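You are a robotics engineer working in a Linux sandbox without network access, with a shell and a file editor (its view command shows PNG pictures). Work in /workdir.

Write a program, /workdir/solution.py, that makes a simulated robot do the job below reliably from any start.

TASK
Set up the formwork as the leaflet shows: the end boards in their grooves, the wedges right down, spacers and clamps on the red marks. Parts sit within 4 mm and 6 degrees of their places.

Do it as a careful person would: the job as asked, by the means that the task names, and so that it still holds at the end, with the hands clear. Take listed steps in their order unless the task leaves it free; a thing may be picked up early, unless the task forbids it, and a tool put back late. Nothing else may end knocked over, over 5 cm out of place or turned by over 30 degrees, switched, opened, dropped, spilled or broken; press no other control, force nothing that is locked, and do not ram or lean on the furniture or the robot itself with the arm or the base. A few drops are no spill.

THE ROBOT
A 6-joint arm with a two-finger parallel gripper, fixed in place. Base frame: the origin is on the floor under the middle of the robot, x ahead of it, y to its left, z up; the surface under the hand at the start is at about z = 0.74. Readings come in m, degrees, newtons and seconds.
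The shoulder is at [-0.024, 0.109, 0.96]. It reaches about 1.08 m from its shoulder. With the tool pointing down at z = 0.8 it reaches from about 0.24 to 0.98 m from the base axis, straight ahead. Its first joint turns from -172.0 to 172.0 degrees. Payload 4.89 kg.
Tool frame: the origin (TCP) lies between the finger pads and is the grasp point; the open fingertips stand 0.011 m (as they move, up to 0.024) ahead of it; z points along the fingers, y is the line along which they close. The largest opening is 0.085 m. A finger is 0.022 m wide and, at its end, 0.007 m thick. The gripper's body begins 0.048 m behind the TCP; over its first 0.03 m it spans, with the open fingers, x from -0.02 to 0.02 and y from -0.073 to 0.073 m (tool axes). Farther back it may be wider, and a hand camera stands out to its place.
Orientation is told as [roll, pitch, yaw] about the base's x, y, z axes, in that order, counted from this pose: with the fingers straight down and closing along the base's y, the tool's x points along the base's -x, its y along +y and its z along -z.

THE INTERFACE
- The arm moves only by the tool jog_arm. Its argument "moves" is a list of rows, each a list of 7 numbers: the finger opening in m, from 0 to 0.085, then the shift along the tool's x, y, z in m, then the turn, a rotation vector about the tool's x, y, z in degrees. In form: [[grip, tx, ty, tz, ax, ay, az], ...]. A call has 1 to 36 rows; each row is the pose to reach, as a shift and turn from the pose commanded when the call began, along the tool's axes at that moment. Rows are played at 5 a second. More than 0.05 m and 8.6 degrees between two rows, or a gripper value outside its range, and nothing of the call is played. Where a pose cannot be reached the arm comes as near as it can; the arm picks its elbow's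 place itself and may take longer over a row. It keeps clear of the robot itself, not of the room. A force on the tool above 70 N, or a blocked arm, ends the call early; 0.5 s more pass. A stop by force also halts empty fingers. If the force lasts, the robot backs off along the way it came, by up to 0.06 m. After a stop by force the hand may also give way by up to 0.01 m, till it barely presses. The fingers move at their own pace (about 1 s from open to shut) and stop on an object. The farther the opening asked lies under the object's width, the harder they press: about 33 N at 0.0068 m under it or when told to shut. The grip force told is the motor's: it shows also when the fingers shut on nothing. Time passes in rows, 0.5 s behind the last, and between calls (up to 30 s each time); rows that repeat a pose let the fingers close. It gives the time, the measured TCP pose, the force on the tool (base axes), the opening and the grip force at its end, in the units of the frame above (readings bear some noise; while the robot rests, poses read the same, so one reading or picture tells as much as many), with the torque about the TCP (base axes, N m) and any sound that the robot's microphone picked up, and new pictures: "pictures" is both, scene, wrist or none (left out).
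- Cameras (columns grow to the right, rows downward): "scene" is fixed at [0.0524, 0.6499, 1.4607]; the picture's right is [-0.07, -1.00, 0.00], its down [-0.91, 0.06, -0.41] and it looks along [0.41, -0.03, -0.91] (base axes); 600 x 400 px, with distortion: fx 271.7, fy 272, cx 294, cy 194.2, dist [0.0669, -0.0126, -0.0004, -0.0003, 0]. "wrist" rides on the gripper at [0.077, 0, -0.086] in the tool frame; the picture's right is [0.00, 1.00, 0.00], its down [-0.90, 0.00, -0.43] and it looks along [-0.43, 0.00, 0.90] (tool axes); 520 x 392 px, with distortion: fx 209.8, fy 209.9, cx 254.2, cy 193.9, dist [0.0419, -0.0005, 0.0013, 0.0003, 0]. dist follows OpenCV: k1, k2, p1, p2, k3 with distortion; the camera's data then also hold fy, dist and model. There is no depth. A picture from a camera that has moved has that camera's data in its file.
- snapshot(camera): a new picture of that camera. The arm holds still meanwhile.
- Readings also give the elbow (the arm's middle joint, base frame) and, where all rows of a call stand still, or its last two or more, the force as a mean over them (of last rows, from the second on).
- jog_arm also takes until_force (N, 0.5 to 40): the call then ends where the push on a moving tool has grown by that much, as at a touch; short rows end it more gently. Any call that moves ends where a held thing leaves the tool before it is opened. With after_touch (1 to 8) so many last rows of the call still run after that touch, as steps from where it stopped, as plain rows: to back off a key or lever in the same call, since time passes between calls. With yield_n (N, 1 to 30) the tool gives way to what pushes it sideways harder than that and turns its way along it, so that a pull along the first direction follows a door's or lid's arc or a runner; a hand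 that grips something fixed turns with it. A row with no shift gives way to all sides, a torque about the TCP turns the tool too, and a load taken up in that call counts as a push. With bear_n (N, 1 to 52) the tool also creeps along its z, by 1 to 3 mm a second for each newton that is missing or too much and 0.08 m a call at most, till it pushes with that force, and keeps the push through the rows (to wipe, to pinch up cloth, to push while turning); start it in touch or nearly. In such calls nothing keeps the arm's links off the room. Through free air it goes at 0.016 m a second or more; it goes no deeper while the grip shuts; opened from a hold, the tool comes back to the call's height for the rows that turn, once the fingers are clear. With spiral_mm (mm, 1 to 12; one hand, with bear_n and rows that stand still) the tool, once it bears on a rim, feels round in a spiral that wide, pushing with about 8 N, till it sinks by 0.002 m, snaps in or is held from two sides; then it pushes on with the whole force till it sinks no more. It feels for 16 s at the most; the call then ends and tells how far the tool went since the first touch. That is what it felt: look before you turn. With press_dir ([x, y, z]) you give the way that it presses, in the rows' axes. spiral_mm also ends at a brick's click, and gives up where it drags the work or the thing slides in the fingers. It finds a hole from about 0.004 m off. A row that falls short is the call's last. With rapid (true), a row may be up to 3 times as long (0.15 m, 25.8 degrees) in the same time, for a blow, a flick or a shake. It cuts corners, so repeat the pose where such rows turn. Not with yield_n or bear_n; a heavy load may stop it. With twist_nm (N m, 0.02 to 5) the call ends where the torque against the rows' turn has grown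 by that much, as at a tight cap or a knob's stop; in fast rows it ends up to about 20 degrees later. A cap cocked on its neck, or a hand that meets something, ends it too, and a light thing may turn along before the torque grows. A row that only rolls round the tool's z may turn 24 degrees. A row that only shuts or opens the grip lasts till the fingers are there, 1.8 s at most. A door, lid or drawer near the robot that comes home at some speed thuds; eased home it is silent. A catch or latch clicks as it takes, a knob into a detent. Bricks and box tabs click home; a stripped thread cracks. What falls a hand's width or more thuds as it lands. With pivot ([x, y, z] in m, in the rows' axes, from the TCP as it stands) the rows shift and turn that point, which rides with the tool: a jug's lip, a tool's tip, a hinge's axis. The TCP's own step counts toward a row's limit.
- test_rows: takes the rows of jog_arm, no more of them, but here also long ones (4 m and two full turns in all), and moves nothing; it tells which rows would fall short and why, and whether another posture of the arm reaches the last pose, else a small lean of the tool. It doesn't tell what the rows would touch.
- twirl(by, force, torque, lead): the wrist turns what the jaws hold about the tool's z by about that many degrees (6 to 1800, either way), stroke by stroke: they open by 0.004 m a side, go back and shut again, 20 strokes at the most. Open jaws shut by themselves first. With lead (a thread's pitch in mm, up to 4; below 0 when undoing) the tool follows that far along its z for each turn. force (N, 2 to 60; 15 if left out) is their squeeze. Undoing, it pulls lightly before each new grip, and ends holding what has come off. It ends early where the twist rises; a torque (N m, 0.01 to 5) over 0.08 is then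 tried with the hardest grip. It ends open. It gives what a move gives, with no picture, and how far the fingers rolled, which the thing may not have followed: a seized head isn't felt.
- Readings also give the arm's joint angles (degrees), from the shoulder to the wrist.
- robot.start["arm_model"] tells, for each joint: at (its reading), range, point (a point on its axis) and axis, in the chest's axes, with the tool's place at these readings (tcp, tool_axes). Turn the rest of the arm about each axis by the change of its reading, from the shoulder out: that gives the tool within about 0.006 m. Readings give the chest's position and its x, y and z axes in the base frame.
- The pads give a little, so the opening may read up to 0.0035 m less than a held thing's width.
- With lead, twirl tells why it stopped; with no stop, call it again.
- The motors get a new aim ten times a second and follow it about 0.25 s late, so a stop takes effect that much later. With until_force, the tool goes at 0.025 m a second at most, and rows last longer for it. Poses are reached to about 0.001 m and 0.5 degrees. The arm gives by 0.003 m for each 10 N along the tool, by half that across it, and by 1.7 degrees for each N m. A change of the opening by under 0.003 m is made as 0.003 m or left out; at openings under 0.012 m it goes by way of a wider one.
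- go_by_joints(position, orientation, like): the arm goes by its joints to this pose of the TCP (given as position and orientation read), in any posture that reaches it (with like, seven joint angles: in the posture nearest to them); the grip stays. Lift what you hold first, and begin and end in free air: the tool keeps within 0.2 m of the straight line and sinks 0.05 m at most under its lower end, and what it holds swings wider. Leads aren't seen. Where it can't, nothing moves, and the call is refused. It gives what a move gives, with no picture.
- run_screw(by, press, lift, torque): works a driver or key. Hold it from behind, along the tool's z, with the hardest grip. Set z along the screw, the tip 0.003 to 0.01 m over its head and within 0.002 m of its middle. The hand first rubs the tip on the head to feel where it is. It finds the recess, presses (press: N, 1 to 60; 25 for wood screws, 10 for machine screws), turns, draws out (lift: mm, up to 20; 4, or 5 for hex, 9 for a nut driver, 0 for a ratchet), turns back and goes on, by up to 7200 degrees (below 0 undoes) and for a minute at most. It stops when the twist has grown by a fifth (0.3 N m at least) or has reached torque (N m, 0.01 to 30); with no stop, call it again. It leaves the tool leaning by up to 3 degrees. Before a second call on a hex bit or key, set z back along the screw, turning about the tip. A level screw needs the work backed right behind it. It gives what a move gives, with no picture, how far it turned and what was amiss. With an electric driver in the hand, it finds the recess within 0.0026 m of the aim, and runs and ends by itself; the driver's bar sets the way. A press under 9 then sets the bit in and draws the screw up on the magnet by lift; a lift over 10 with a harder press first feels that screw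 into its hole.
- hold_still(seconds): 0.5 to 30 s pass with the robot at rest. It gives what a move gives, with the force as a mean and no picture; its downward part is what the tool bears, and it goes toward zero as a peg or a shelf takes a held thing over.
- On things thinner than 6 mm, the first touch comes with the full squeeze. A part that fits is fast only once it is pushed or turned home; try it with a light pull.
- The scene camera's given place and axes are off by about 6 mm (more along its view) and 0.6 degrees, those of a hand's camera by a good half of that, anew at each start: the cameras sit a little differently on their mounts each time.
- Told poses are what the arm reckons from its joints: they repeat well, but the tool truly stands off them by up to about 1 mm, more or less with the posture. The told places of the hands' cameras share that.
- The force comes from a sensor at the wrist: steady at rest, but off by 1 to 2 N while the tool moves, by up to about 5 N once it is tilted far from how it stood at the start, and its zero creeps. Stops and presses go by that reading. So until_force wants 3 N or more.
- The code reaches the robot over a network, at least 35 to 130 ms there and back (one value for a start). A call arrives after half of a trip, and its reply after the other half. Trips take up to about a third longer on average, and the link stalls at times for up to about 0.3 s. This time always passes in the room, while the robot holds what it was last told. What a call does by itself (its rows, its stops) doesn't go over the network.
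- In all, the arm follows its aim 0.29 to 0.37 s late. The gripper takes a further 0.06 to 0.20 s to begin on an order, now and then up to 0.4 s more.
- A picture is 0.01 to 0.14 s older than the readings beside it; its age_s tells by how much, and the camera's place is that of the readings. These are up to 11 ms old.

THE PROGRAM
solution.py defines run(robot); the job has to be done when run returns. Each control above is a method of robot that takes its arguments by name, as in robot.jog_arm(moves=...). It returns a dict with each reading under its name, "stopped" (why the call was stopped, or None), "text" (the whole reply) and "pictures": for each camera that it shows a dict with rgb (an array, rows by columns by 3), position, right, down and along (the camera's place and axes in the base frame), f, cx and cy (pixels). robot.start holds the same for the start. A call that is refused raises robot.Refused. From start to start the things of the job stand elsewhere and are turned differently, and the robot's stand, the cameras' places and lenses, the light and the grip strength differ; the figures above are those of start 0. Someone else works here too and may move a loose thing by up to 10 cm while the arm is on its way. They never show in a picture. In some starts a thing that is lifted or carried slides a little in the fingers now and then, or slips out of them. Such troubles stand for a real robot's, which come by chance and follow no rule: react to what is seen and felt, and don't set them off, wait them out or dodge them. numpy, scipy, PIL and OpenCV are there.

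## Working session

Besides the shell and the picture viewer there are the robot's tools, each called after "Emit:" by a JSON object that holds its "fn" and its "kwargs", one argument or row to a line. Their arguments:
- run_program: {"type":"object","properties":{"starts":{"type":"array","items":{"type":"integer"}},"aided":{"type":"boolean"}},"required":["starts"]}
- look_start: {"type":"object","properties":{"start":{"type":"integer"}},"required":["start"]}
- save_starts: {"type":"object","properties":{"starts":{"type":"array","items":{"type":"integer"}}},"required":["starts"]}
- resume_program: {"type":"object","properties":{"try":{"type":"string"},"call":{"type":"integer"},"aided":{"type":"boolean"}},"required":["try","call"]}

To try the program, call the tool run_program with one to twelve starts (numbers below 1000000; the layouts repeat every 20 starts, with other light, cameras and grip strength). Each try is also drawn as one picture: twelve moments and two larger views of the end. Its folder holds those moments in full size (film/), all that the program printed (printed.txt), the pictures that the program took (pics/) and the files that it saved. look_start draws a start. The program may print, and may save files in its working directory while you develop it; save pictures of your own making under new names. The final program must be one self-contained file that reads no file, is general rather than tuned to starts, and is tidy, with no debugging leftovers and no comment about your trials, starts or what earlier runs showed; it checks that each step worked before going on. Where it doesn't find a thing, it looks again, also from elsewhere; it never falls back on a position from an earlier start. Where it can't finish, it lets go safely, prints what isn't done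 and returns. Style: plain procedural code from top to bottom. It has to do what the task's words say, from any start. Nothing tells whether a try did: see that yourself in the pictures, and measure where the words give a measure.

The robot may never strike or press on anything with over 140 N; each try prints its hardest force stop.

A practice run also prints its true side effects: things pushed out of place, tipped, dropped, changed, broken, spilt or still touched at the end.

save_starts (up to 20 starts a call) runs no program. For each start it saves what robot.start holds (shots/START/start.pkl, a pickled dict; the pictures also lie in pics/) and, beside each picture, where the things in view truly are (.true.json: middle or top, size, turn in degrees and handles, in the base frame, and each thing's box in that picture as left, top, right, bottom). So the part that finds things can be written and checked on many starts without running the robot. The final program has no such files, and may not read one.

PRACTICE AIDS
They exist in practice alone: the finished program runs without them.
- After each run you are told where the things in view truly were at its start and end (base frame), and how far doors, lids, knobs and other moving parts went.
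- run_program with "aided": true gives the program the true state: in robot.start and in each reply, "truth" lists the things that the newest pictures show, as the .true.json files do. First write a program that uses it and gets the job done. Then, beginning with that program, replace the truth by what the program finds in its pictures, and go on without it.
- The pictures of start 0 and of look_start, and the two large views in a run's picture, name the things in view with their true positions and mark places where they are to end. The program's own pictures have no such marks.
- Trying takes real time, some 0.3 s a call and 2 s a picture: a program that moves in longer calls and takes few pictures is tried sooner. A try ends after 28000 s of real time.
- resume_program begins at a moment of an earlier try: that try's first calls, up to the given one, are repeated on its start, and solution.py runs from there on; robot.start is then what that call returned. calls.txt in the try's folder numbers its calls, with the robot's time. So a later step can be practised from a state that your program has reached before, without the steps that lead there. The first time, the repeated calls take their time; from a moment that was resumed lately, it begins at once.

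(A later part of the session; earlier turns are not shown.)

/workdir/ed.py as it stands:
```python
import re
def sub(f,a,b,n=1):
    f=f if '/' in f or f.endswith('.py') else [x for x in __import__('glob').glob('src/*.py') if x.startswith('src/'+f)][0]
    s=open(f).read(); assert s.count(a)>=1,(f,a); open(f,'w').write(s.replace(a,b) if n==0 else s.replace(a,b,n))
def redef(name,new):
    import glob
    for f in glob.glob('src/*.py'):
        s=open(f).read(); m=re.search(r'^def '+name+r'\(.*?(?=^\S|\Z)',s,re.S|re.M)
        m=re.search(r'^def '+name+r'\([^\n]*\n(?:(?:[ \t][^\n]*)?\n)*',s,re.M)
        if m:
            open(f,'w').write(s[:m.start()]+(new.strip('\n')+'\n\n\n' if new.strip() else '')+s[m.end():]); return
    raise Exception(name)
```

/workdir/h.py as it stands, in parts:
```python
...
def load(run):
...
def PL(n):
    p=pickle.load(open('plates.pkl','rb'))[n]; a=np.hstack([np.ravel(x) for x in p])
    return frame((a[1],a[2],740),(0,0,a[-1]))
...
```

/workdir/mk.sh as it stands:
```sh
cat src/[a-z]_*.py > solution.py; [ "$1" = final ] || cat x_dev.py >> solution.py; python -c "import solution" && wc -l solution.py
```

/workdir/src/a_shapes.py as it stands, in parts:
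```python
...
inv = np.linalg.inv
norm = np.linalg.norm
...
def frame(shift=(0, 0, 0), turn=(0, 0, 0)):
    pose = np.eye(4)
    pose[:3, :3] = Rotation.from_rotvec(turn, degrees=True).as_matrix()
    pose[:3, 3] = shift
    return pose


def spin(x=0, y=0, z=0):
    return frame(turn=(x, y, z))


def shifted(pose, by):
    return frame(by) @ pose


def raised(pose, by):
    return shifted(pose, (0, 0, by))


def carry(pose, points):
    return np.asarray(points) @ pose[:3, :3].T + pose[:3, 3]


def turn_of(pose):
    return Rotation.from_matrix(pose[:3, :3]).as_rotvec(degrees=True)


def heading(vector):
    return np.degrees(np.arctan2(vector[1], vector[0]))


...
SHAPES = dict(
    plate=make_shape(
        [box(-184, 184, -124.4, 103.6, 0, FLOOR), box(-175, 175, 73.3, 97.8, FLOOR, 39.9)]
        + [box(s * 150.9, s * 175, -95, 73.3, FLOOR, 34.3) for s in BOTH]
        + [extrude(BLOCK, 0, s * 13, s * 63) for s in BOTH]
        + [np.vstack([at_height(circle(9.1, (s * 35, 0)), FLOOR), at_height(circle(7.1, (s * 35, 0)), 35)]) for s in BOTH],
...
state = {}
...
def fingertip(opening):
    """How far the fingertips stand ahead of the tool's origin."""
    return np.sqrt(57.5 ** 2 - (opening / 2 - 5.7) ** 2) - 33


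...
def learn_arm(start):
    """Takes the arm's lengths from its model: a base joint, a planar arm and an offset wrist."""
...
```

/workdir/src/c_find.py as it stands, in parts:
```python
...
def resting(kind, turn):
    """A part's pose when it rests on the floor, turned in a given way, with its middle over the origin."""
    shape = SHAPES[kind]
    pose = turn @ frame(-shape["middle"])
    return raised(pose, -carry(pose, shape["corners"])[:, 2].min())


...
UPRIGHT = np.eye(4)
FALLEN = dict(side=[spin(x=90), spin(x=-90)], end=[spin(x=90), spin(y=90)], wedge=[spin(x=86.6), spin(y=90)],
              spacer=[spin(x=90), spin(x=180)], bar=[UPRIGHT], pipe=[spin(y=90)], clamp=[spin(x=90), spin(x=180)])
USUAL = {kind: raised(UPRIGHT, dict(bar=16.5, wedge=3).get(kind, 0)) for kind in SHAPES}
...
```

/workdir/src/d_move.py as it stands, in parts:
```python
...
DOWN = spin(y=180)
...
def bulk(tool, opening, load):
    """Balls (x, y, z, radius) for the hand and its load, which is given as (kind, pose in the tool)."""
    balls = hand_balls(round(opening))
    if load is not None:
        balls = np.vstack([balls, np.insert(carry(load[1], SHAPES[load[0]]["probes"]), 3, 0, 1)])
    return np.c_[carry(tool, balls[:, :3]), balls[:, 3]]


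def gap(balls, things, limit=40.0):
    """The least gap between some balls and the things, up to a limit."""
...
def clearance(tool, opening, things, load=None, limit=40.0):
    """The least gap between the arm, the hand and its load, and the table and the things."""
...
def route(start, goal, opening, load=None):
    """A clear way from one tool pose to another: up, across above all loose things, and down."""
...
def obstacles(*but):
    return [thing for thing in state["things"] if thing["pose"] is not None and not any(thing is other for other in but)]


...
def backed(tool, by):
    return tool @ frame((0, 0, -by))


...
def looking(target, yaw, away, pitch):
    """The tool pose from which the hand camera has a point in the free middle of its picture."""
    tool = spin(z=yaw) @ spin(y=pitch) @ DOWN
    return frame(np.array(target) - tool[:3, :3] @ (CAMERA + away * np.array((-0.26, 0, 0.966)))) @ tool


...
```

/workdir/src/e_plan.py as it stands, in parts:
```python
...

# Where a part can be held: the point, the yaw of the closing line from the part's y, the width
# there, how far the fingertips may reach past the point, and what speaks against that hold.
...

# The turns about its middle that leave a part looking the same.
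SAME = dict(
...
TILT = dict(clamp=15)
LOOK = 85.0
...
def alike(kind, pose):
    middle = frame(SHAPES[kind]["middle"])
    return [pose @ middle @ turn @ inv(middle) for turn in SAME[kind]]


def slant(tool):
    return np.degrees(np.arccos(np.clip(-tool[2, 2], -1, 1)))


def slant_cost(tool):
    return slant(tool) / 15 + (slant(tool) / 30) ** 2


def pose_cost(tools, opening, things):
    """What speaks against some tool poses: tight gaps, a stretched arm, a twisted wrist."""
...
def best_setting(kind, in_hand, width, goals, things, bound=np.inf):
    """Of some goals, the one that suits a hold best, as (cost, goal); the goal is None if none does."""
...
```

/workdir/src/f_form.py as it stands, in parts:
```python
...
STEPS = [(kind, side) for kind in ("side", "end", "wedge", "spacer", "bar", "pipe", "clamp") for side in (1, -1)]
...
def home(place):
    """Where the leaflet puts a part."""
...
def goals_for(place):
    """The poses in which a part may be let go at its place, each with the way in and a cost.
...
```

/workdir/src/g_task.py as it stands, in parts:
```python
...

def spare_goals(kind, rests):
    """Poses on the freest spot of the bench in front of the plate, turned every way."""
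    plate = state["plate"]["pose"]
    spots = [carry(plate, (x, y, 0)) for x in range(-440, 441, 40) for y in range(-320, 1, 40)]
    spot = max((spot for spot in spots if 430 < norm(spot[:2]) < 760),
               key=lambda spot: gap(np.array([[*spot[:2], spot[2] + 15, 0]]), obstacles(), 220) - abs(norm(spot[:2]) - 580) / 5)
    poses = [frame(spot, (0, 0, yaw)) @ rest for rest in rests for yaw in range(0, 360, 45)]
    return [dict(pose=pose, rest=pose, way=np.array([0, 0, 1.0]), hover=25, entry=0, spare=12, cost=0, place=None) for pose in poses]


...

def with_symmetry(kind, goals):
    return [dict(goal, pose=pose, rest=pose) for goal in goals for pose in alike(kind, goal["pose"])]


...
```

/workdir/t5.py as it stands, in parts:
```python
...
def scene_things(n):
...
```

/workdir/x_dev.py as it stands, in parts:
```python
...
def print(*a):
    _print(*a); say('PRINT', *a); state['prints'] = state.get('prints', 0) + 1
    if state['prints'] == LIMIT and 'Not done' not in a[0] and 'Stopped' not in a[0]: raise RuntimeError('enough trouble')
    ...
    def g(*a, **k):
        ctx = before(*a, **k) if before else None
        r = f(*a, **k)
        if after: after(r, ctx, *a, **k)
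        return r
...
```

```bash
cd /workdir && for s in 0 12; do echo "#### $s"; grep -v "^ *File\|^    [a-z~^]\|^Trace" runs/010_start$s/trace.txt | cut -c1-220; done; echo "#### 16"; grep -v "^ *File\|^    [a-z~^]\|^Trace" runs/010_start16/trace.txt | cut -c1-220 | tail -62 | head -52
```

```text
#### 0
[42 c13 p6] search 2s 
      leaflet [ 24.8 301.7   0. ] [-0.   0.   3.3] lacking []
[73 c33 p16] search 39s lacking []
[73 c33 p16] === fill ('side', 1)
[73 c33 p16] take [-231.7    7.8    0.2] [  0.    0.  -90.4] cost 2.2 grasp [20.  -0.  72.3] slant 0 36.8 
[118 c40 p17] STOP stopped in row 6: the held thing left the tool; the commanded pose is now the measured one [] 0.0 [-0.2, -0.2, 0.2]
[120 c40 p17] PRINT side board: the hand was stopped on its way
[131 c47 p19] === fill ('side', 1)
[144 c53 p22] search 2s 
      side [-233.3    7.2   -0.1] [  0.    0.  -90.6] lacking []
[144 c53 p22] take [-233.3    7.2   -0.1] [  0.    0.  -90.6] cost 2.2 grasp [20.  -0.  72.3] slant 0 36.8 
[158 c60 p23] STOP stopped in row 6: the held thing left the tool; the commanded pose is now the measured one [] 0.0 [0.1, -0.3, 0.1]
[160 c60 p23] PRINT side board: the hand was stopped on its way
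[170 c67 p25] === fill ('side', 1)
[183 c73 p28] search 2s 
      side [-237.3    6.6   -0.1] [  0.    0.  -90.8] lacking []
[183 c73 p28] take [-237.3    6.6   -0.1] [  0.    0.  -90.8] cost 2.2 grasp [20.  -0.  72.3] slant 0 36.8 
[199 c80 p29]   taken 20.6 32.8 [ 0.1 -0.4 -2.2]
[207 c84 p31]   lined [-0.2  0.1  0.1] goal [-0.  62.6 21. ] [  0.   0. 180.] slant 0
[209 c85 p31]   steer 1 [-0.  -0.4  0. ][-0.2 -0.2  0.1]
[213 c86 p31]   lower -0.0 [-0.1 -0.1  0. ][-0.2  0.1  0.1] [ 0.1 -0.2 -1.6]
[223 c92 p33]   inspect side ('side', 1) [0.2 0.2 0. ][-0.  -0.   0.2]
[223 c92 p33] === fill ('side', -1)
[223 c92 p33] take [-279.7  155.9    0.2] [  0.    0.  -87.5] cost 3.1 grasp [ 3.7 -0.  71.8] slant 15 36.8 
[238 c99 p34]   taken 20.6 32.3 [-0.1 -0.3 -1.9]
[238 c100 p34] STOP stopped in row 28: the held thing left the tool; the commanded pose is now the measured one [] 0.0 [-1.0, -0.3, 0.0]
[244 c100 p34] PRINT side board: the hand was stopped on its way
[255 c106 p36] === fill ('side', -1)
[267 c112 p39] search 5s lacking ['side']
[303 c132 p49] search 23s lacking ['side']
[365 c156 p61] search 30s lacking ['side']
[365 c156 p61] PRINT side board: none was found
[400 c160 p63] === fill ('side', -1)
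[413 c166 p66] search 6s lacking ['side']
[450 c186 p76] search 24s lacking ['side']
[513 c210 p88] search 31s lacking ['side']
[513 c210 p88] PRINT side board: none was found
[513 c210 p88] Traceback (most recent call last):
<run_path>.Trouble: none was found

During handling of the above exception, another exception occurred:

    _run(Spy(robot))
                                                                                      ^^^^^^^^^^^^^^^^^^^^^^^^^^^^^^^^^^^^
RuntimeError: enough trouble

[513 c210 p88] END ('side', 1) [0.2 0.3 0. ][-0.  -0.   0.2]
[513 c210 p88] cpu 187 wall jog/snap [298.  91.]
#### 12
[42 c13 p6] search 2s 
      leaflet [-68.8 315.    0. ] [-0.  -0.  -3.8] lacking []
[74 c33 p16] search 51s lacking []
[74 c33 p16] === fill ('side', 1)
[74 c33 p16] take [-287.3   28.8    0.1] [  0.1  -0.1 -85.2] cost 0.5 grasp [ 0.  -0.  72.3] slant 0 36.8 
[122 c40 p17]   taken 20.7 30.0 [ 0.8  0.2 -2.4]
[122 c41 p17] STOP stopped in row 6: the held thing left the tool; the commanded pose is now the measured one ['heard: thud'] 0.0 [0.5, 0.3, 0.3]
[124 c41 p17] PRINT side board: the hand was stopped on its way
[133 c47 p19] === fill ('side', 1)
[146 c53 p22] search 7s 
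      side [-294.1   32.7   10.2] [-90.   0. 100.] lacking []
[146 c53 p22] take [-214.    9.    0.] [-0.   0.  94.9] cost 0.5 grasp [-0.   0.  72.3] slant 0 36.8 
[166 c60 p23] STOP stopped in row 6: the held thing left the tool; the commanded pose is now the measured one [] 0.0 [0.6, 0.5, -0.1]
[168 c60 p23] PRINT side board: the hand was stopped on its way
[178 c67 p25] === fill ('side', 1)
[191 c73 p28] search 2s 
      side [-222.4    7.    -0.2] [  0.   -0.  -85.8] lacking []
[191 c73 p28] take [-222.4    7.    -0.2] [  0.   -0.  -85.8] cost 0.5 grasp [ 0.  -0.  72.3] slant 0 36.8 
[207 c80 p29]   taken 20.7 29.7 [ 0.9  0.2 -2.4]
[215 c84 p31]   lined [ 0.2 -0.   0. ] goal [-0.  62.6 21. ] [  0.   0. 180.] slant 0
[217 c85 p31]   steer 1 [-0.1 -0.1  0.8][ 0.2  0.3 -0.1]
[220 c86 p31]   lower 0.2 [-0.2  0.9  0.2][ 0.2  0.2 -0.1] [ 0.9  0.1 -1.8]
[231 c92 p33]   inspect side ('side', 1) [0.4 0.5 0. ][  0.1  -0.1 179.9]
[231 c92 p33] === fill ('side', 1)
[231 c92 p33] take [-0.4 62.1 21. ] [-0.1 -0.1 -0.1] cost 0.9 grasp [ 0.  -0.  72.3] slant 0 36.8 
[248 c99 p34]   taken 21.2 30.0 [ 0.1  0.2 -2.8]
[259 c104 p36]   lined [0.3 0.  0. ] goal [-0.  62.6 21. ] [  0.   0. 180.] slant 0
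[262 c105 p36]   steer 1 [-0.1 -0.2  0.2][ 0.  -0.2  0.3]
[265 c106 p36]   lower 0.3 [-0.3  0.4  0.3][ 0.  -0.2  0.2] [ 0.4  0.5 -1.7]
[276 c112 p38] === fill ('side', -1)
[276 c112 p38] PRINT side board: it cannot be taken as it lies
[281 c116 p40] === fill ('side', -1)
[281 c116 p40] PRINT side board: it cannot be taken as it lies
[286 c120 p42] === fill ('side', -1)
[286 c120 p42] PRINT side board: it cannot be taken as it lies
[286 c120 p42] Traceback (most recent call last):
<run_path>.Trouble: it cannot be taken as it lies

During handling of the above exception, another exception occurred:

    _run(Spy(robot))
                                                                                      ^^^^^^^^^^^^^^^^^^^^^^^^^^^^^^^^^^^^
RuntimeError: enough trouble

[286 c120 p42] END ('side', 1) [-0.2 -0.1  0. ][-0.   0.   0.1]
[286 c120 p42] cpu 78 wall jog/snap [182.  46.]
#### 16
[265 c108 p34]   lower -0.6 [ 0.5  0.4 -0.6][ 0.3 -0.3  0.2] [-0.4 -0.5  0.7]
[274 c114 p36]   inspect end ('end', -1) [-1.2  0.7 -0. ][-0.  -0.1  0.2]
[274 c114 p36] === fill ('wedge', 1)
[274 c114 p36] take [376.3 158.1   6. ] [ 0.   0.  11.2] cost 3.4 grasp [-0.  -7.  86.3] slant 0 51 
[290 c121 p37]   taken 34.9 28.1 [ 0.4 -0.3  0.1]
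[297 c125 p39]   lined [-0.3 -0.4  0. ] goal [ 38.  -78.4  21.3] [3.4 0.  0. ] slant 4
[301 c127 p39]   steer 2 [ 0.3 -0.3  0.2][-0.1 -0.  -0. ]
[306 c128 p39]   lower 0.3 [-0.3  0.2  0.3][ 0.1 -0.  -0. ] [0.8 0.  1.1]
[314 c134 p41]   inspect side ('side', -1) [-0.2 -0.7  0. ][-0.   0.   0.6]
[314 c134 p41]   inspect wedge ('wedge', 1) [-0.2 -0.1  0. ][-0. -0. -0.]
[314 c134 p41] === fill ('wedge', -1)
[314 c134 p41] take [273.5 124.1   5.1] [ 86.7   0.1 -64.8] cost 16.0 grasp [ 0.  20.3 73. ] slant 3 51 detour
[338 c141 p42]   taken 34.9 27.5 [-0.2 -0.1 -0.5]
[351 c146 p44]   lined [-0.  0. -0.] goal [-430.1 -349.9    5. ] [ 86.5  -0.  134.8] slant 4
[355 c147 p44]   lower -0.2 [0.2 0.1 0.3][ 0.2 -0.  -0.1] [-0.2 -0.1  0.9]
[358 c149 p44] === fill ('wedge', -1)
[358 c149 p44] take [-430.1 -349.9    5. ] [ 86.5  -0.  134.8] cost 13.7 grasp [ -0.  -16.6  89.7] slant 57 51 
[382 c157 p45]   taken 34.9 27.1 [-1.1 -1.1 -1.5]
[391 c161 p47]   lined [ 0.  -0.3 -0.1] goal [-38.  -78.4  21.3] [3.4 0.  0. ] slant 33
[397 c164 p47]   steer 3 [ 0.6 -0.7 -0.9][-0.3  0.  -0.3]
[402 c165 p47]   lower 0.5 [-0.1 -0.1  0.4][-0.1  0.  -0.2] [ 1.5 -0.8  2. ]
[411 c171 p49]   inspect wedge ('wedge', -1) [-0.2 -0.1  0. ][-0.  -0.  -0.2]
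[411 c171 p49] === fill ('spacer', 1)
[411 c171 p49] take [ 238.6 -182.     0.2] [  0.    0.  152.3] cost 5.0 grasp [-0.   0.  36.3] slant 0 38 
[431 c178 p50]   taken 22.0 27.7 [-0.3  0.4 -0.9]
[431 c179 p50] STOP stopped in row 22: the held thing left the tool; the commanded pose is now the measured one [] 0.0 [0.5, 0.2, 0.3]
[436 c179 p50] PRINT spacer: the hand was stopped on its way
[446 c185 p52] === fill ('spacer', 1)
[459 c191 p55] search 3s 
      spacer [ 240.3 -110.4   11. ] [ 90.    0.  -60.9] lacking []
[459 c191 p55] take [240.8 -64.2   0.2] [ -0.   -0.  156.2] cost 8.9 grasp [15.   0.  36.3] slant 0 33 
[480 c198 p56]   taken 22.0 28.1 [-0.2  0.2 -1.5]
[490 c202 p58]   lined [-0.1  0.3  0.1] goal [86.   0.1 24.4] [-18.   0.  90.] slant 18
[494 c204 p58]   steer 2 [ 0.4  0.1 -0.3][ 0.1 -0.4  0.2]
[502 c205 p58]   lower 0.6 [0.2 0.2 0.7][ 0.1 -0.2  0.3] [-0.2  0.4  0.9]
[510 c211 p60]   inspect spacer ('spacer', 1) [ 0.  -0.8  0. ][-0.   0.   0.5]
[510 c211 p60] === fill ('spacer', -1)
[510 c211 p60] PRINT spacer: it cannot be taken as it lies
[523 c215 p62]   inspect spacer ('spacer', 1) [-0.  -0.8 -0. ][-0.   0.   0.5]
[523 c215 p62] === fill ('spacer', -1)
[523 c215 p62] PRINT spacer: it cannot be taken as it lies
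[536 c219 p64] === fill ('spacer', -1)
[536 c219 p64] PRINT spacer: it cannot be taken as it lies
[549 c223 p66] === fill ('spacer', -1)
[549 c223 p66] PRINT spacer: it cannot be taken as it lies
[549 c223 p66] Traceback (most recent call last):
<run_path>.Trouble: it cannot be taken as it lies

During handling of the above exception, another exception occurred:

    _run(Spy(robot))
                                                                                      ^^^^^^^^^^^^^^^^^^^^^^^^^^^^^^^^^^^^
```

```bash
cd /workdir && ls runs/010_start0 runs/010_start0/film; sed -n 36,44p runs/010_start0/calls.txt | cut -c1-400; sed -n 98,103p runs/010_start0/calls.txt | cut -c1-400; for s in 3 9 15; do echo "#### $s"; grep -c . runs/010_start$s/trace.txt; grep "inhand\|STOP\|review\|touch\|PRINT\|END\|cpu" runs/010_start$s/trace.txt | cut -c1-200; done
```

```text
runs/010_start0:
calls.txt
film
film.png
log.pkl
pics
printed.txt
solution.py
trace.txt

runs/010_start0/film:
00_0s.png
01_29s.png
02_52s.png
03_70s.png
04_123s.png
05_149s.png
06_189s.png
07_227s.png
08_277s.png
09_348s.png
10_448s.png
11_513s.png
36 111.4 s jog_arm
37 114.1 s jog_arm
38 117.0 s jog_arm
39 118.5 s jog_arm
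40 120.5 s jog_arm
41 122.0 s jog_arm
42 123.3 s jog_arm
43 125.4 s jog_arm
44 128.8 s jog_arm
98 235.7 s jog_arm
99 237.6 s jog_arm
100 244.0 s jog_arm
101 245.5 s jog_arm
102 246.8 s jog_arm
103 252.4 s jog_arm
#### 3
126
[251 c100 p33]   inhand [-0.4 -0.2  0.1][-0.1  1.3 -0.1]
[740 c310 p86] PRINT The formwork is set up.
[740 c310 p86] END ('side', 1) [-0.1 -0.2  0. ][-0. -0.  0.]
[740 c310 p86] END ('side', -1) [0.2 0.1 0. ][-0.   0.   0.1]
[740 c310 p86] END ('end', 1) [-1.   0.4 -0.1][ 0.  -0.   0.1]
[740 c310 p86] END ('end', -1) [-0.9 -0.5  0.1][ 0. -0. -0.]
[740 c310 p86] END ('wedge', 1) [ 0.5  0.7 -0. ][-0.   0.   0.4]
[740 c310 p86] END ('wedge', -1) [ 0.   0.4 -0. ][-0.  -0.  -0.1]
[740 c310 p86] END ('spacer', 1) [-0.1  2.  -0. ][0.  0.  0.1]
[740 c310 p86] END ('spacer', -1) [ 0.9  1.  -0. ][ 0.   0.  -0.4]
[740 c310 p86] END ('bar', 1) [ 0.1 -0.9  0. ][16.  -0.  -0.4]
[740 c310 p86] END ('bar', -1) [-0.1  0.1 -0. ][-16.    0.1  -0.6]
[740 c310 p86] END ('pipe', 1) [-0.4  0.2 -0. ][ 0.  -0.  75.5]
[740 c310 p86] END ('pipe', -1) [ 0.1 -0.3 -0. ][ 0.  -0.  89.9]
[740 c310 p86] END ('clamp', 1) [ 0.7 -1.1  0. ][ 0. -0.  0.]
[740 c310 p86] END ('clamp', -1) [0.5 0.7 0. ][ 0.   0.  -0.2]
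[740 c310 p86] cpu 126 wall jog/snap [570.  93.]
#### 9
132
[648 c276 p78]   inhand [ 0.1 -0.4  1.5][-0.4 -0.2 -0.1]
[651 c278 p79]   inhand [ 0.  -0.2 -1.9][-0.2 -0.   0. ]
[713 c308 p86] PRINT The formwork is set up.
[713 c308 p86] END ('side', 1) [-0.6  0.1  0. ][-0.   0.   0.1]
[713 c308 p86] END ('side', -1) [0.7 0.1 0. ][-0.   0.   0.2]
[713 c308 p86] END ('end', 1) [-0.2 -0.1 -0.1][0.  0.  0.2]
[713 c308 p86] END ('end', -1) [-1.2 -1.5  0.1][0.  0.  0.1]
[713 c308 p86] END ('wedge', 1) [ 0.5  0.7 -0. ][-0.   0.   0.4]
[713 c308 p86] END ('wedge', -1) [ 0.3  0.3 -0. ][-0.   0.   0.2]
[713 c308 p86] END ('spacer', 1) [ 0.6 -0.4  0. ][0.  0.  0.6]
[713 c308 p86] END ('spacer', -1) [-0.5  0.3  0. ][ 0.  -0.   0.5]
[713 c308 p86] END ('bar', 1) [-0.7 -1.  -0. ][16.   0.1  0.7]
[713 c308 p86] END ('bar', -1) [-1.3  0.1  0. ][-16.   -0.    0.3]
[713 c308 p86] END ('pipe', 1) [-0.4 -0.2  0. ][ 0.  -0.  90.7]
[713 c308 p86] END ('pipe', -1) [-0.1 -0.1  0. ][  0.   -0.  105.6]
[713 c308 p86] END ('clamp', 1) [ 0.6 -1.4  0. ][-0.  0. -0.]
[713 c308 p86] END ('clamp', -1) [-0.   0.6  0. ][ 0.  -0.  -0.2]
[713 c308 p86] cpu 138 wall jog/snap [548.  91.]
#### 15
84
[110 c35 p17]   review side [-2.6  0.1  0. ][-0.   0.  -0.1]
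[147 c54 p21]   review side [-2.7  0.1 -0. ][ 0. -0. -0.]
[211 c86 p29]   inhand [ 0.7 -0.  -6.3][-0.   0.1 -0.2]
[251 c105 p34]   inhand [ 0.3  0.1 -3.3][-0.   0.1  0.3]
[310 c135 p42] PRINT wedge: it cannot be taken as it lies
[317 c139 p44] PRINT wedge: it cannot be taken as it lies
[324 c143 p46] PRINT wedge: it cannot be taken as it lies
[331 c147 p48] PRINT wedge: it cannot be taken as it lies
[338 c151 p50] PRINT wedge: it cannot be taken as it lies
[338 c151 p50] END ('side', 1) [ 0.3 -0.3  0. ][-0.  -0.  -0.1]
[338 c151 p50] END ('side', -1) [ 0.5 -0.4  0. ][-0.   0.   0.1]
[338 c151 p50] END ('end', 1) [-1.  -0.1 -0.1][ 0.  -0.   0.3]
[338 c151 p50] END ('end', -1) [-1.1 -0.1  0.1][ 0.1 -0.   0.3]
[338 c151 p50] END ('wedge', 1) [ 0.2  0.  -0. ][-0.  -0.  -0.1]
[338 c151 p50] cpu 89 wall jog/snap [241.  54.]
```

View /workdir/runs/010_start0/film.png

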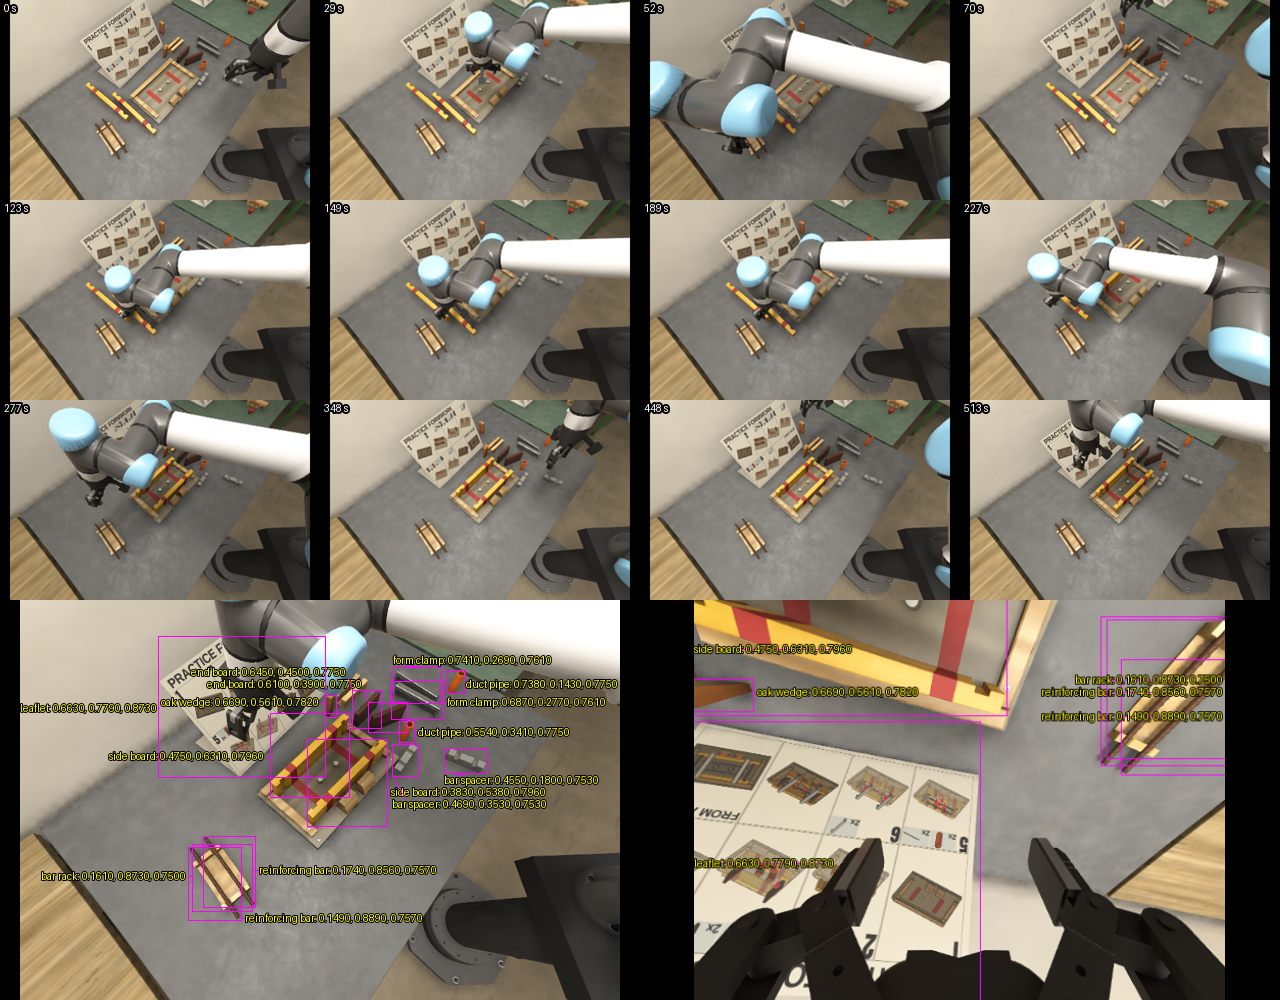

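```bash
cd /workdir && python -c "
import cv2; print(cv2.__version__); cv2.createLineSegmentDetector()
import pickle; D=pickle.load(open('runs/010_start12/log.pkl','rb')); print([t for t in D['log'][21]['truth'] if t['name']=='side board'])"; cat t5.py; cp -r src src_v1
```

```text
4.12.0
[{'name': 'side board', 'centre': [0.358, 0.676, 0.775], 'size': [0.3, 0.021, 0.07], 'yaw': -130.0, 'tilt': 0, 'foot_top_z': [0.74, 0.81]}, {'name': 'side board', 'centre': [0.29, 0.769, 0.75], 'size': [0.3, 0.021, 0.07], 'yaw': 55.0, 'tilt': 90, 'foot_top_z': [0.74, 0.761]}]
exec(open('h.py').read())
def scene_things(n):
    L=[json.load(open(f))['things'] for f in glob.glob(f'shots/{n}/pics/*.true.json')]
    TT=truth_things(L)
    for t in TT:
        t['place']=None
        if t['tilt']>10:
            c=np.array(t['raw']['centre'])*1000
            t['pose']=frame((*c[:2],740),(0,0,t['raw']['yaw']))@resting('wedge',FALLEN['wedge'][0 if c[2]<750 else 1])
    B=[t for t in TT if t['kind']=='bar']
    if len(B)==2 and not any(t['kind']=='rack' for t in TT):
        T=B[0]['pose'].copy(); T[:2,3]=(B[0]['pose'][:2,3]+B[1]['pose'][:2,3])/2; T[2,3]=740; TT.append(dict(kind='rack',pose=T,place=None))
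    return TT
if __name__=='__main__':
  for n in map(int,sys.argv[1:]):
    S=pickle.load(open(f'shots/{n}/start.pkl','rb')); learn_arm(S)
    plate=dict(kind='plate',pose=PL(n),place=None)
    state.update(table=740.,plate=plate,held=None,things=[plate,dict(kind='wall',pose=PL(n),place=None)]+scene_things(n))
    out=[]; t0=time.time()
    for place in STEPS:
        k=place[0]; G=goals_for(place); best=None
        C=[t for t in state['things'] if t['kind']==k and not t['place']]
        for t in C: best=best_grasp(t,G,best['cost'] if best else np.inf) or best
        if best:
            t=best['thing']; tool=t['pose']@best['turn']@best['grasp']; c,g=best_setting(k,inv(best['grasp']),best['width'],G,obstacles(t)); tp=g['pose']@inv(best['grasp'])
            old=t['pose']; t['pose']=None
            r=route(raised(tool,45),raised(shifted(tp,g['way']*g['hover']),30),best['width'],(k,inv(best['grasp'])))
            out.append(f"{k[:2]} {best['cost']:.0f}/{slant(tool):.0f}/{slant(tp):.0f}/{best['opening']-best['width']:.0f}"+('' if r else ' NOROUTE'))
        else:
            out.append(f'{k} NONE({len(C)})'); t=C[0] if C else dict(kind=k)
            if not C: state['things'].append(t)
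        t.update(pose=home(place),place=place)
    print(n,'|'.join(out).replace('/16|','|'),f'{time.time()-t0:.0f}s',flush=True)
```

```bash
cd /workdir && cat > /tmp/e1.py <<'EOF'
from ed import *
s=open('src/d_move.py').read(); open('src/d_move.py','w').write(s)
s=open('src/e_plan.py').read()
a=s.index('# Where a part can be held'); b=s.index('# The turns about its middle')
s=s[:a]+'''# Where a part can be held: the point, the axis along which the fingers close, the width there,
# how far the fingertips may reach past the point, and what speaks against that hold.
HOLDS = dict(
    side=[((x, 0, 58), "y", 20.8, (10, 4), abs(x) / 12) for x in (0, -20, 20)],
    end=[((x, 0, 58), "y", 14.8, (10, 4), abs(x) / 10) for x in (0, -15, 15, -30, 30)],
    wedge=[((0, y, 73), "x", 35, (10, 4), abs(y) / 6) for y in (0, -4, 4, -7, 7)] + [((0, 0, 77), "y", 19.5, (8, 3), 4)],
    spacer=[((x, 0, 19), "y", 22, (7, 3), abs(x) / 5) for x in (0, -8, 8, -15, 15, -24, 24, -40, 40)],
    bar=[((x, 0, 0), "y", 10.4, (7, 3), abs(x) / 12) for x in (0, -15, 15, -35, 35)],
    pipe=[((0, 0, 56), "y", 25, (10, 4), 0)],
    clamp=[((x, 0, 36), "y", 19.4, (8, 3), abs(x) / 10) for x in (0, -15, 15)])

# Further holds, from all round, for a part that has fallen.
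ODD_HOLDS = dict(
    side=[((x, 0, 35), "z", 69.8, (7, 3, -1), abs(x) / 7) for x in (0, -15, 15, -35, 35, -60, 60, -90, 90)]
    + [((x, 0, 58), "y", 20.8, (10, 4), abs(x) / 7) for x in (-50, 50, -90, 90)],
    end=[((x, 0, 35), "z", 69.5, (5, 2, -1), abs(x) / 10) for x in (0, -20, 20, -40, 40)]
    + [((x, 0, z), "y", 14.8, (10, 4), 3) for x in (-45, 45) for z in (35, 58)],
    wedge=[((0, 0, z), "x", 35, (5, 1), 2) for z in (30, 50, 70)] + [((0, 0, z), "y", 11.3 + z / 8.5, (12, 6), 3) for z in (35, 55, 72)],
    spacer=[((x, 0, 13.5), axis, width, (9, 5, 1), abs(x) / 10) for x in (0, -41, 41) for axis, width in (("y", 22), ("z", 27))],
    bar=[((x, 0, 0), "y", 10.4, (7, 3), abs(x) / 8) for x in (-60, 60, -90, 90)],
    pipe=[((0, 0, z), "y", 25, (10, 6, 2), 1) for z in (35, 50)],
    clamp=[((x, 0, 36), axis, width, (7, 3, -1), abs(x) / 8) for x in (0, -15, 15, -35, 35, -55, 55) for axis, width in (("y", 19.4), ("z", 11.9))])
CLOSING = dict(x=spin(z=90), y=UPRIGHT, z=spin(x=90))

'''+s[b:]
open('src/e_plan.py','w').write(s)
redef('best_grasp','''
@cache
def grasps_of(kind, odd):
    """The ways to hold a part, as (cost, the tool's pose in the part, width, openings in which the hand clears the part)."""
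    part, grasps = [dict(kind=kind, pose=UPRIGHT)], []
    for point, axis, width, depths, cost in (ODD_HOLDS if odd else HOLDS)[kind]:
        for tilt in np.arange(-180, 180, 7.5) if odd and kind != "bar" else np.arange(-97.5, 98, 7.5):
            for flip in (0, 180) if odd or kind == "side" else (0,):
                for depth in depths:
                    grasp = frame(point) @ CLOSING[axis] @ spin(z=flip) @ spin(y=tilt) @ DOWN @ frame((0, 0, depth - fingertip(width)))
                    against = cost + (depths[0] - depth) / 4 + (3 if odd else np.clip(TILT.get(kind, -99) + tilt, 0, 20) * 0.4)
                    openings = [opening for opening in (min(width + 16, 85), width + 11, width + 7)
                                if all(gap(bulk(backed(grasp, by), opening, None), part, 2) > 1.2 for by in (0, 20, 40))]
                    if openings:
                        grasps.append((against, grasp, width, openings))
    return grasps


def best_grasp(thing, goals, bound=np.inf, odd=False):
    """The best way to take a thing so that it can be set at one of some goals; None if there is none."""
    kind, others = thing["kind"], obstacles(thing)
    grasps = grasps_of(kind, False) + (grasps_of(kind, True) if odd else [])
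    options = [(cost + slant_cost(pose @ grasp), pose, grasp, width, openings) for pose in alike(kind, thing["pose"])
               for cost, grasp, width, openings in grasps if pose[2, :3] @ grasp[:3, 2] < -0.4]
    best, settings, least = None, {}, min((goal["cost"] for goal in goals), default=np.inf)
    for cost, pose, grasp, width, openings in sorted(options, key=lambda option: option[0]):
        tool = pose @ grasp
        if cost + least >= bound:
            break
        if cost + settings.get(id(grasp), least) >= bound or clearance(tool, width, others, limit=2) < 1.2:
            continue
        way = [tool, backed(tool, 25), backed(tool, 55), backed(tool, LOOK), raised(tool, 45)]
        costs = []
        for opening in openings:
            if not costs or min(costs)[0] > (width + 16 - opening) / 6:
                costs.append(((width + 16 - opening) / 6 + pose_cost(way, opening, others), opening))
        taking, opening = min(costs)
        if cost + taking + least >= bound:
            continue
        if id(grasp) not in settings:
            settings[id(grasp)] = best_setting(kind, inv(grasp), width, goals, others, bound - cost)[0]
        if cost + taking + settings[id(grasp)] < bound - 1e-6:
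            bound = cost + taking + settings[id(grasp)]
            best = dict(thing=thing, cost=bound, turn=inv(thing["pose"]) @ pose, grasp=grasp, width=width, opening=opening)
    return best
''')
sub('c','''FALLEN = dict(side=[spin(x=90), spin(x=-90)], end=[spin(x=90), spin(y=90)], wedge=[spin(x=86.6), spin(y=90)],
              spacer=[spin(x=90), spin(x=180)], bar=[UPRIGHT], pipe=[spin(y=90)], clamp=[spin(x=90), spin(x=180)])''',
'''ON_END = spin(y=90)
FALLEN = dict(side=[spin(x=90), spin(x=-90)], end=[spin(x=90), ON_END], wedge=[spin(x=86.6), ON_END],
              spacer=[spin(x=90), spin(x=180)], bar=[UPRIGHT], pipe=[ON_END], clamp=[spin(x=90), spin(x=180)])''')
redef('spare_goals','')
redef('rest_of','')
redef('with_symmetry','')
redef('detour','')
open('src/f_form.py','a').write('''# ---------------------------------------------------------------- putting a part down on the way

# The ways of resting on the bench, from the one nearest to a part's place to the farthest. A fallen
# part is stood up by turning it about the closing line, which for most goes by way of its end.
STAGES = dict(
    side=[[UPRIGHT], [ON_END], FALLEN["side"]], end=[[UPRIGHT], [ON_END], [spin(x=90)]],
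    wedge=[[spin(x=86.6)], [spin(x=180)], [ON_END]], spacer=[[UPRIGHT], [ON_END], FALLEN["spacer"]],
    bar=[[UPRIGHT]], pipe=[[UPRIGHT], [ON_END]], clamp=[[UPRIGHT], [ON_END], FALLEN["clamp"]])


def free_spot(*but):
    """The freest spot of the bench in front of the plate, at an easy reach."""
    plate, things = state["plate"]["pose"], obstacles(*but)
    worth = {}
    for x in range(-440, 441, 30):
        for y in range(-330, 1, 30):
            spot = carry(plate, (x, y, 0))
            room = min(gap(np.array([[*spot[:2], spot[2] + 15, 0]]), things, 220), y + 440)
            worth[tuple(spot)] = room - abs(norm(spot[:2]) - 580) / 5 - 1000 * (not 430 < norm(spot[:2]) < 760)
    return max(worth, key=worth.get)


def stops_at(spot, kind, turns):
    """A part's poses on a spot of the bench, resting in some ways and turned every way."""
    return [frame(spot, (0, 0, yaw)) @ resting(kind, turn) for turn in turns for yaw in range(0, 360, 30)]


def stop_goals(kind, pose, cost):
    return [dict(pose=each, rest=each, way=np.array([0, 0, 1.0]), hover=25, entry=0, spare=12, cost=cost, place=None)
            for each in alike(kind, pose)]


def spare_goals(thing):
    """Goals on a free spot for a part that is merely to be out of the hand or out of the way."""
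    kind, spot = thing["kind"], free_spot(thing)
    return [goal for stage, turns in enumerate(STAGES[kind]) for pose in stops_at(spot, kind, turns)
            for goal in stop_goals(kind, pose, 6 * stage)]


def plan_for(thing, goals):
    """The best grasp of a part, and its goals: the given ones, and stops from which it can be taken anew for them."""
    kind, pose, spot = thing["kind"], thing["pose"], free_spot(thing)
    plan = best_grasp(thing, goals, odd=True)
    for turns in STAGES[kind]:
        bound = plan["cost"] if plan else 150
        stops = []
        for thing["pose"] in stops_at(spot, kind, turns) if bound > 22 else ():
            onward = best_grasp(thing, goals, min([bound - 10] + [stop["cost"] - 4 for stop in stops]), odd=True)
            stops += stop_goals(kind, thing["pose"], onward["cost"] + 10) if onward else []
        thing["pose"], goals = pose, goals + stops
        plan = (stops and best_grasp(thing, goals, bound, odd=True)) or plan
    return plan, goals


''')
EOF
python /tmp/e1.py && sh mk.sh && cat > t20.py <<'EOF'
src=open('t5.py').read(); exec(src[:src.index("if __name__")])
def sim(n,kind,turn,rng,pose=None):
    S=pickle.load(open(f'shots/{n}/start.pkl','rb')); learn_arm(S)
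    plate=dict(kind='plate',pose=PL(n),place=None)
    state.update(table=740.,plate=plate,held=None,things=[plate,dict(kind='wall',pose=PL(n),place=None)]+scene_things(n))
    want=(kind,-1)
    for place in STEPS:
        C=sorted([t for t in state['things'] if t['kind']==place[0] and not t['place']],key=lambda t:-t['pose'][2,2])
        if not C: C=[dict(kind=place[0],place=None,pose=home(place))]; state['things']+=C
        t=C[0]
        if place==want: break
        t.update(pose=home(place),place=place)
    if turn is not None:
        p0=t['pose'][:2,3].copy()
        for i in range(200):
            sh=rng.uniform(0,.7); p=p0*(1-sh)+PL(n)[:2,3]*sh+rng.normal(0,25+i,2)
            T=frame((*p,740),(0,0,rng.uniform(0,360)))@resting(kind,turn)
            if gap(np.insert(carry(T,np.vstack([SHAPES[kind]['probes'],SHAPES[kind]['core']])),3,0,1),obstacles(t))>2: break
        t['pose']=T
    out=[]; t0=time.time()
    for step in range(5):
        plan,G=plan_for(t,goals_for(want))
        if plan is None: out.append('NONE'); break
        tool=t['pose']@plan['turn']@plan['grasp']; c,g=best_setting(kind,inv(plan['grasp']),plan['width'],G,obstacles(t)); tp=g['pose']@inv(plan['grasp'])
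        r0=route(looking(carry(PL(n),(0,0,0)),heading(PL(n)[:3,1]),255,12),backed(tool,LOOK),plan['opening'])
        t['pose']=None
        r=route(raised(tool,45),raised(shifted(tp,g['way']*g['hover']),30),plan['width'],(kind,inv(plan['grasp'])))
        out.append(f"c{plan['cost']:.0f} w{plan['width']:.0f} {slant(tool):.0f}/{slant(tp):.0f} {plan['grasp'][:3,3].round()}->{'home' if g['place'] else g['pose'][2,:3].round()+0}"+('' if r else ' NOROUTE')+('' if r0 else ' NOROUTE0'))
        t['pose']=g['rest']
        if g['place']: break
    print(n,kind,None if turn is None else turn_of(turn).round(),' | '.join(out),f'{time.time()-t0:.0f}s',flush=True)
if __name__=='__main__':
    rng=np.random.default_rng(int(sys.argv[1]))
    for kind in sys.argv[2].split(','):
        if kind.isdigit(): sim(int(kind),'wedge',None,rng); continue
        for turn in FALLEN[kind]: sim(int(rng.integers(20)),kind,turn,rng)
EOF
export OMP_NUM_THREADS=1 OPENBLAS_NUM_THREADS=1; (timeout 560 python t20.py 0 15,16,side,end,pipe > /tmp/a.txt 2>&1 &  timeout 560 python t20.py 1 spacer,clamp,wedge,bar > /tmp/b.txt 2>&1; wait); cat /tmp/a.txt /tmp/b.txt
```

```text
1558 solution.py
15 wedge None c40 w15 15/165 [-18.   0.  30.]->[-1.  0.  0.] NOROUTE | c20 w20 52/38 [-13.   0.  94.]->home 123s
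16 wedge None c19 w35 27/60 [ 0. 21. 83.]->home 2s
17 side [90.  0.  0.] c36 w70 30/90 [-7. 12. 35.]->[-1.  0.  0.] NOROUTE | c11 w21 45/45 [10.  0. 68.]->home NOROUTE 109s
12 side [-90.   0.   0.] c37 w70 30/90 [  7. -12.  35.]->[1. 0. 0.] NOROUTE | c11 w21 38/52 [11.  0. 67.]->home NOROUTE 110s
4 end [90.  0.  0.] c36 w70 23/90 [ -6. -14.  35.]->[-1.  0.  0.] | c11 w15 52/38 [-9.  0. 69.]->home 140s
15 end [ 0. 90.  0.] c12 w15 38/52 [-4.  0. 67.]->home NOROUTE 14s
7 pipe [ 0. 90.  0.] c15 w25 38/52 [16.  0. 68.]->home 9s
9 spacer [90.  0.  0.] c52 w27 30/90 [ 11. -20.  14.]->[1. 0. 0.] NOROUTE | c26 w22 45/45 [12.  0. 31.]->[0. 0. 1.] | c5 w22 0/18 [-0.  0. 36.]->home 348s
```

```bash
cd /workdir && sed -i "s/tp=g\['pose'\]@inv(plan\['grasp'\])/tp=g['pose']@plan['grasp']/" t20.py && sed -i "s/tp=g\['pose'\]@inv(best\['grasp'\])/tp=g['pose']@best['grasp']/" t5.py && cat > /tmp/e2.py <<'EOF'
from ed import *
sub('e','np.arange(-180, 180, 7.5) if odd and kind != "bar" else np.arange(-97.5, 98, 7.5)','range(-180, 180, 15) if odd else np.arange(-97.5, 98, 7.5)')
sub('e','for flip in (0, 180) if odd or kind == "side" else (0,):','for flip in (0, 180) if kind == "side" or axis == "z" else (0,):')
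EOF
python /tmp/e2.py; export OMP_NUM_THREADS=1; timeout 550 python -m cProfile -s tottime t20.py 1 spacer | head -24 | cut -c1-200
```

```text
9 spacer [90.  0.  0.] c52 w27 30/60 [ 11. -20.  14.]->[1. 0. 0.] | c26 w22 45/45 [12.  0. 31.]->[0. 0. 1.] | c5 w22 0/18 [-0.  0. 36.]->home 191s
10 spacer [180.   0.   0.] c52 w22 45/45 [-16.   0.  -3.]->[-1.  0.  0.] | c26 w22 45/45 [12.  0. 31.]->[0. 0. 1.] | c5 w22 0/18 [-0.  0. 36.]->home 189s
         210346259 function calls (210331574 primitive calls) in 383.144 seconds

   Ordered by: internal time

   ncalls  tottime  percall  cumtime  percall filename:lineno(function)
   342478   85.627    0.000  182.011    0.001 d_move.py:60(gap)
 11400894   80.338    0.000   80.338    0.000 {method 'reduce' of 'numpy.ufunc' objects}
   669004   47.365    0.000  145.302    0.000 a_shapes.py:228(posture)
  1334479   22.245    0.000   72.760    0.000 numeric.py:1556(cross)
  8007957   17.987    0.000   28.248    0.000 numeric.py:1420(normalize_axis_tuple)
  4003974   12.158    0.000   45.861    0.000 numeric.py:1482(moveaxis)
  3359154    9.370    0.000   16.564    0.000 _linalg.py:2623(norm)
   538744    7.579    0.000    9.584    0.000 a_shapes.py:24(frame)
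   341318    6.491    0.000    8.510    0.000 _index_tricks_impl.py:344(__getitem__)
    33330    5.536    0.000   62.793    0.002 e_plan.py:66(best_setting)
  6223772    5.499    0.000    5.499    0.000 {built-in method builtins.abs}
  1540747    4.308    0.000    4.308    0.000 _methods.py:98(_clip)
 16015914    3.478    0.000    5.173    0.000 numeric.py:1469(<genexpr>)
26085845/26084524    3.266    0.000    3.266    0.000 {built-in method builtins.len}
  3359143    3.264    0.000    3.264    0.000 {method 'dot' of 'numpy.ndarray' objects}
   343114    3.220    0.000    3.280    0.000 a_shapes.py:43(carry)
  3281329    3.188    0.000    3.188    0.000 {built-in method numpy.array}
```

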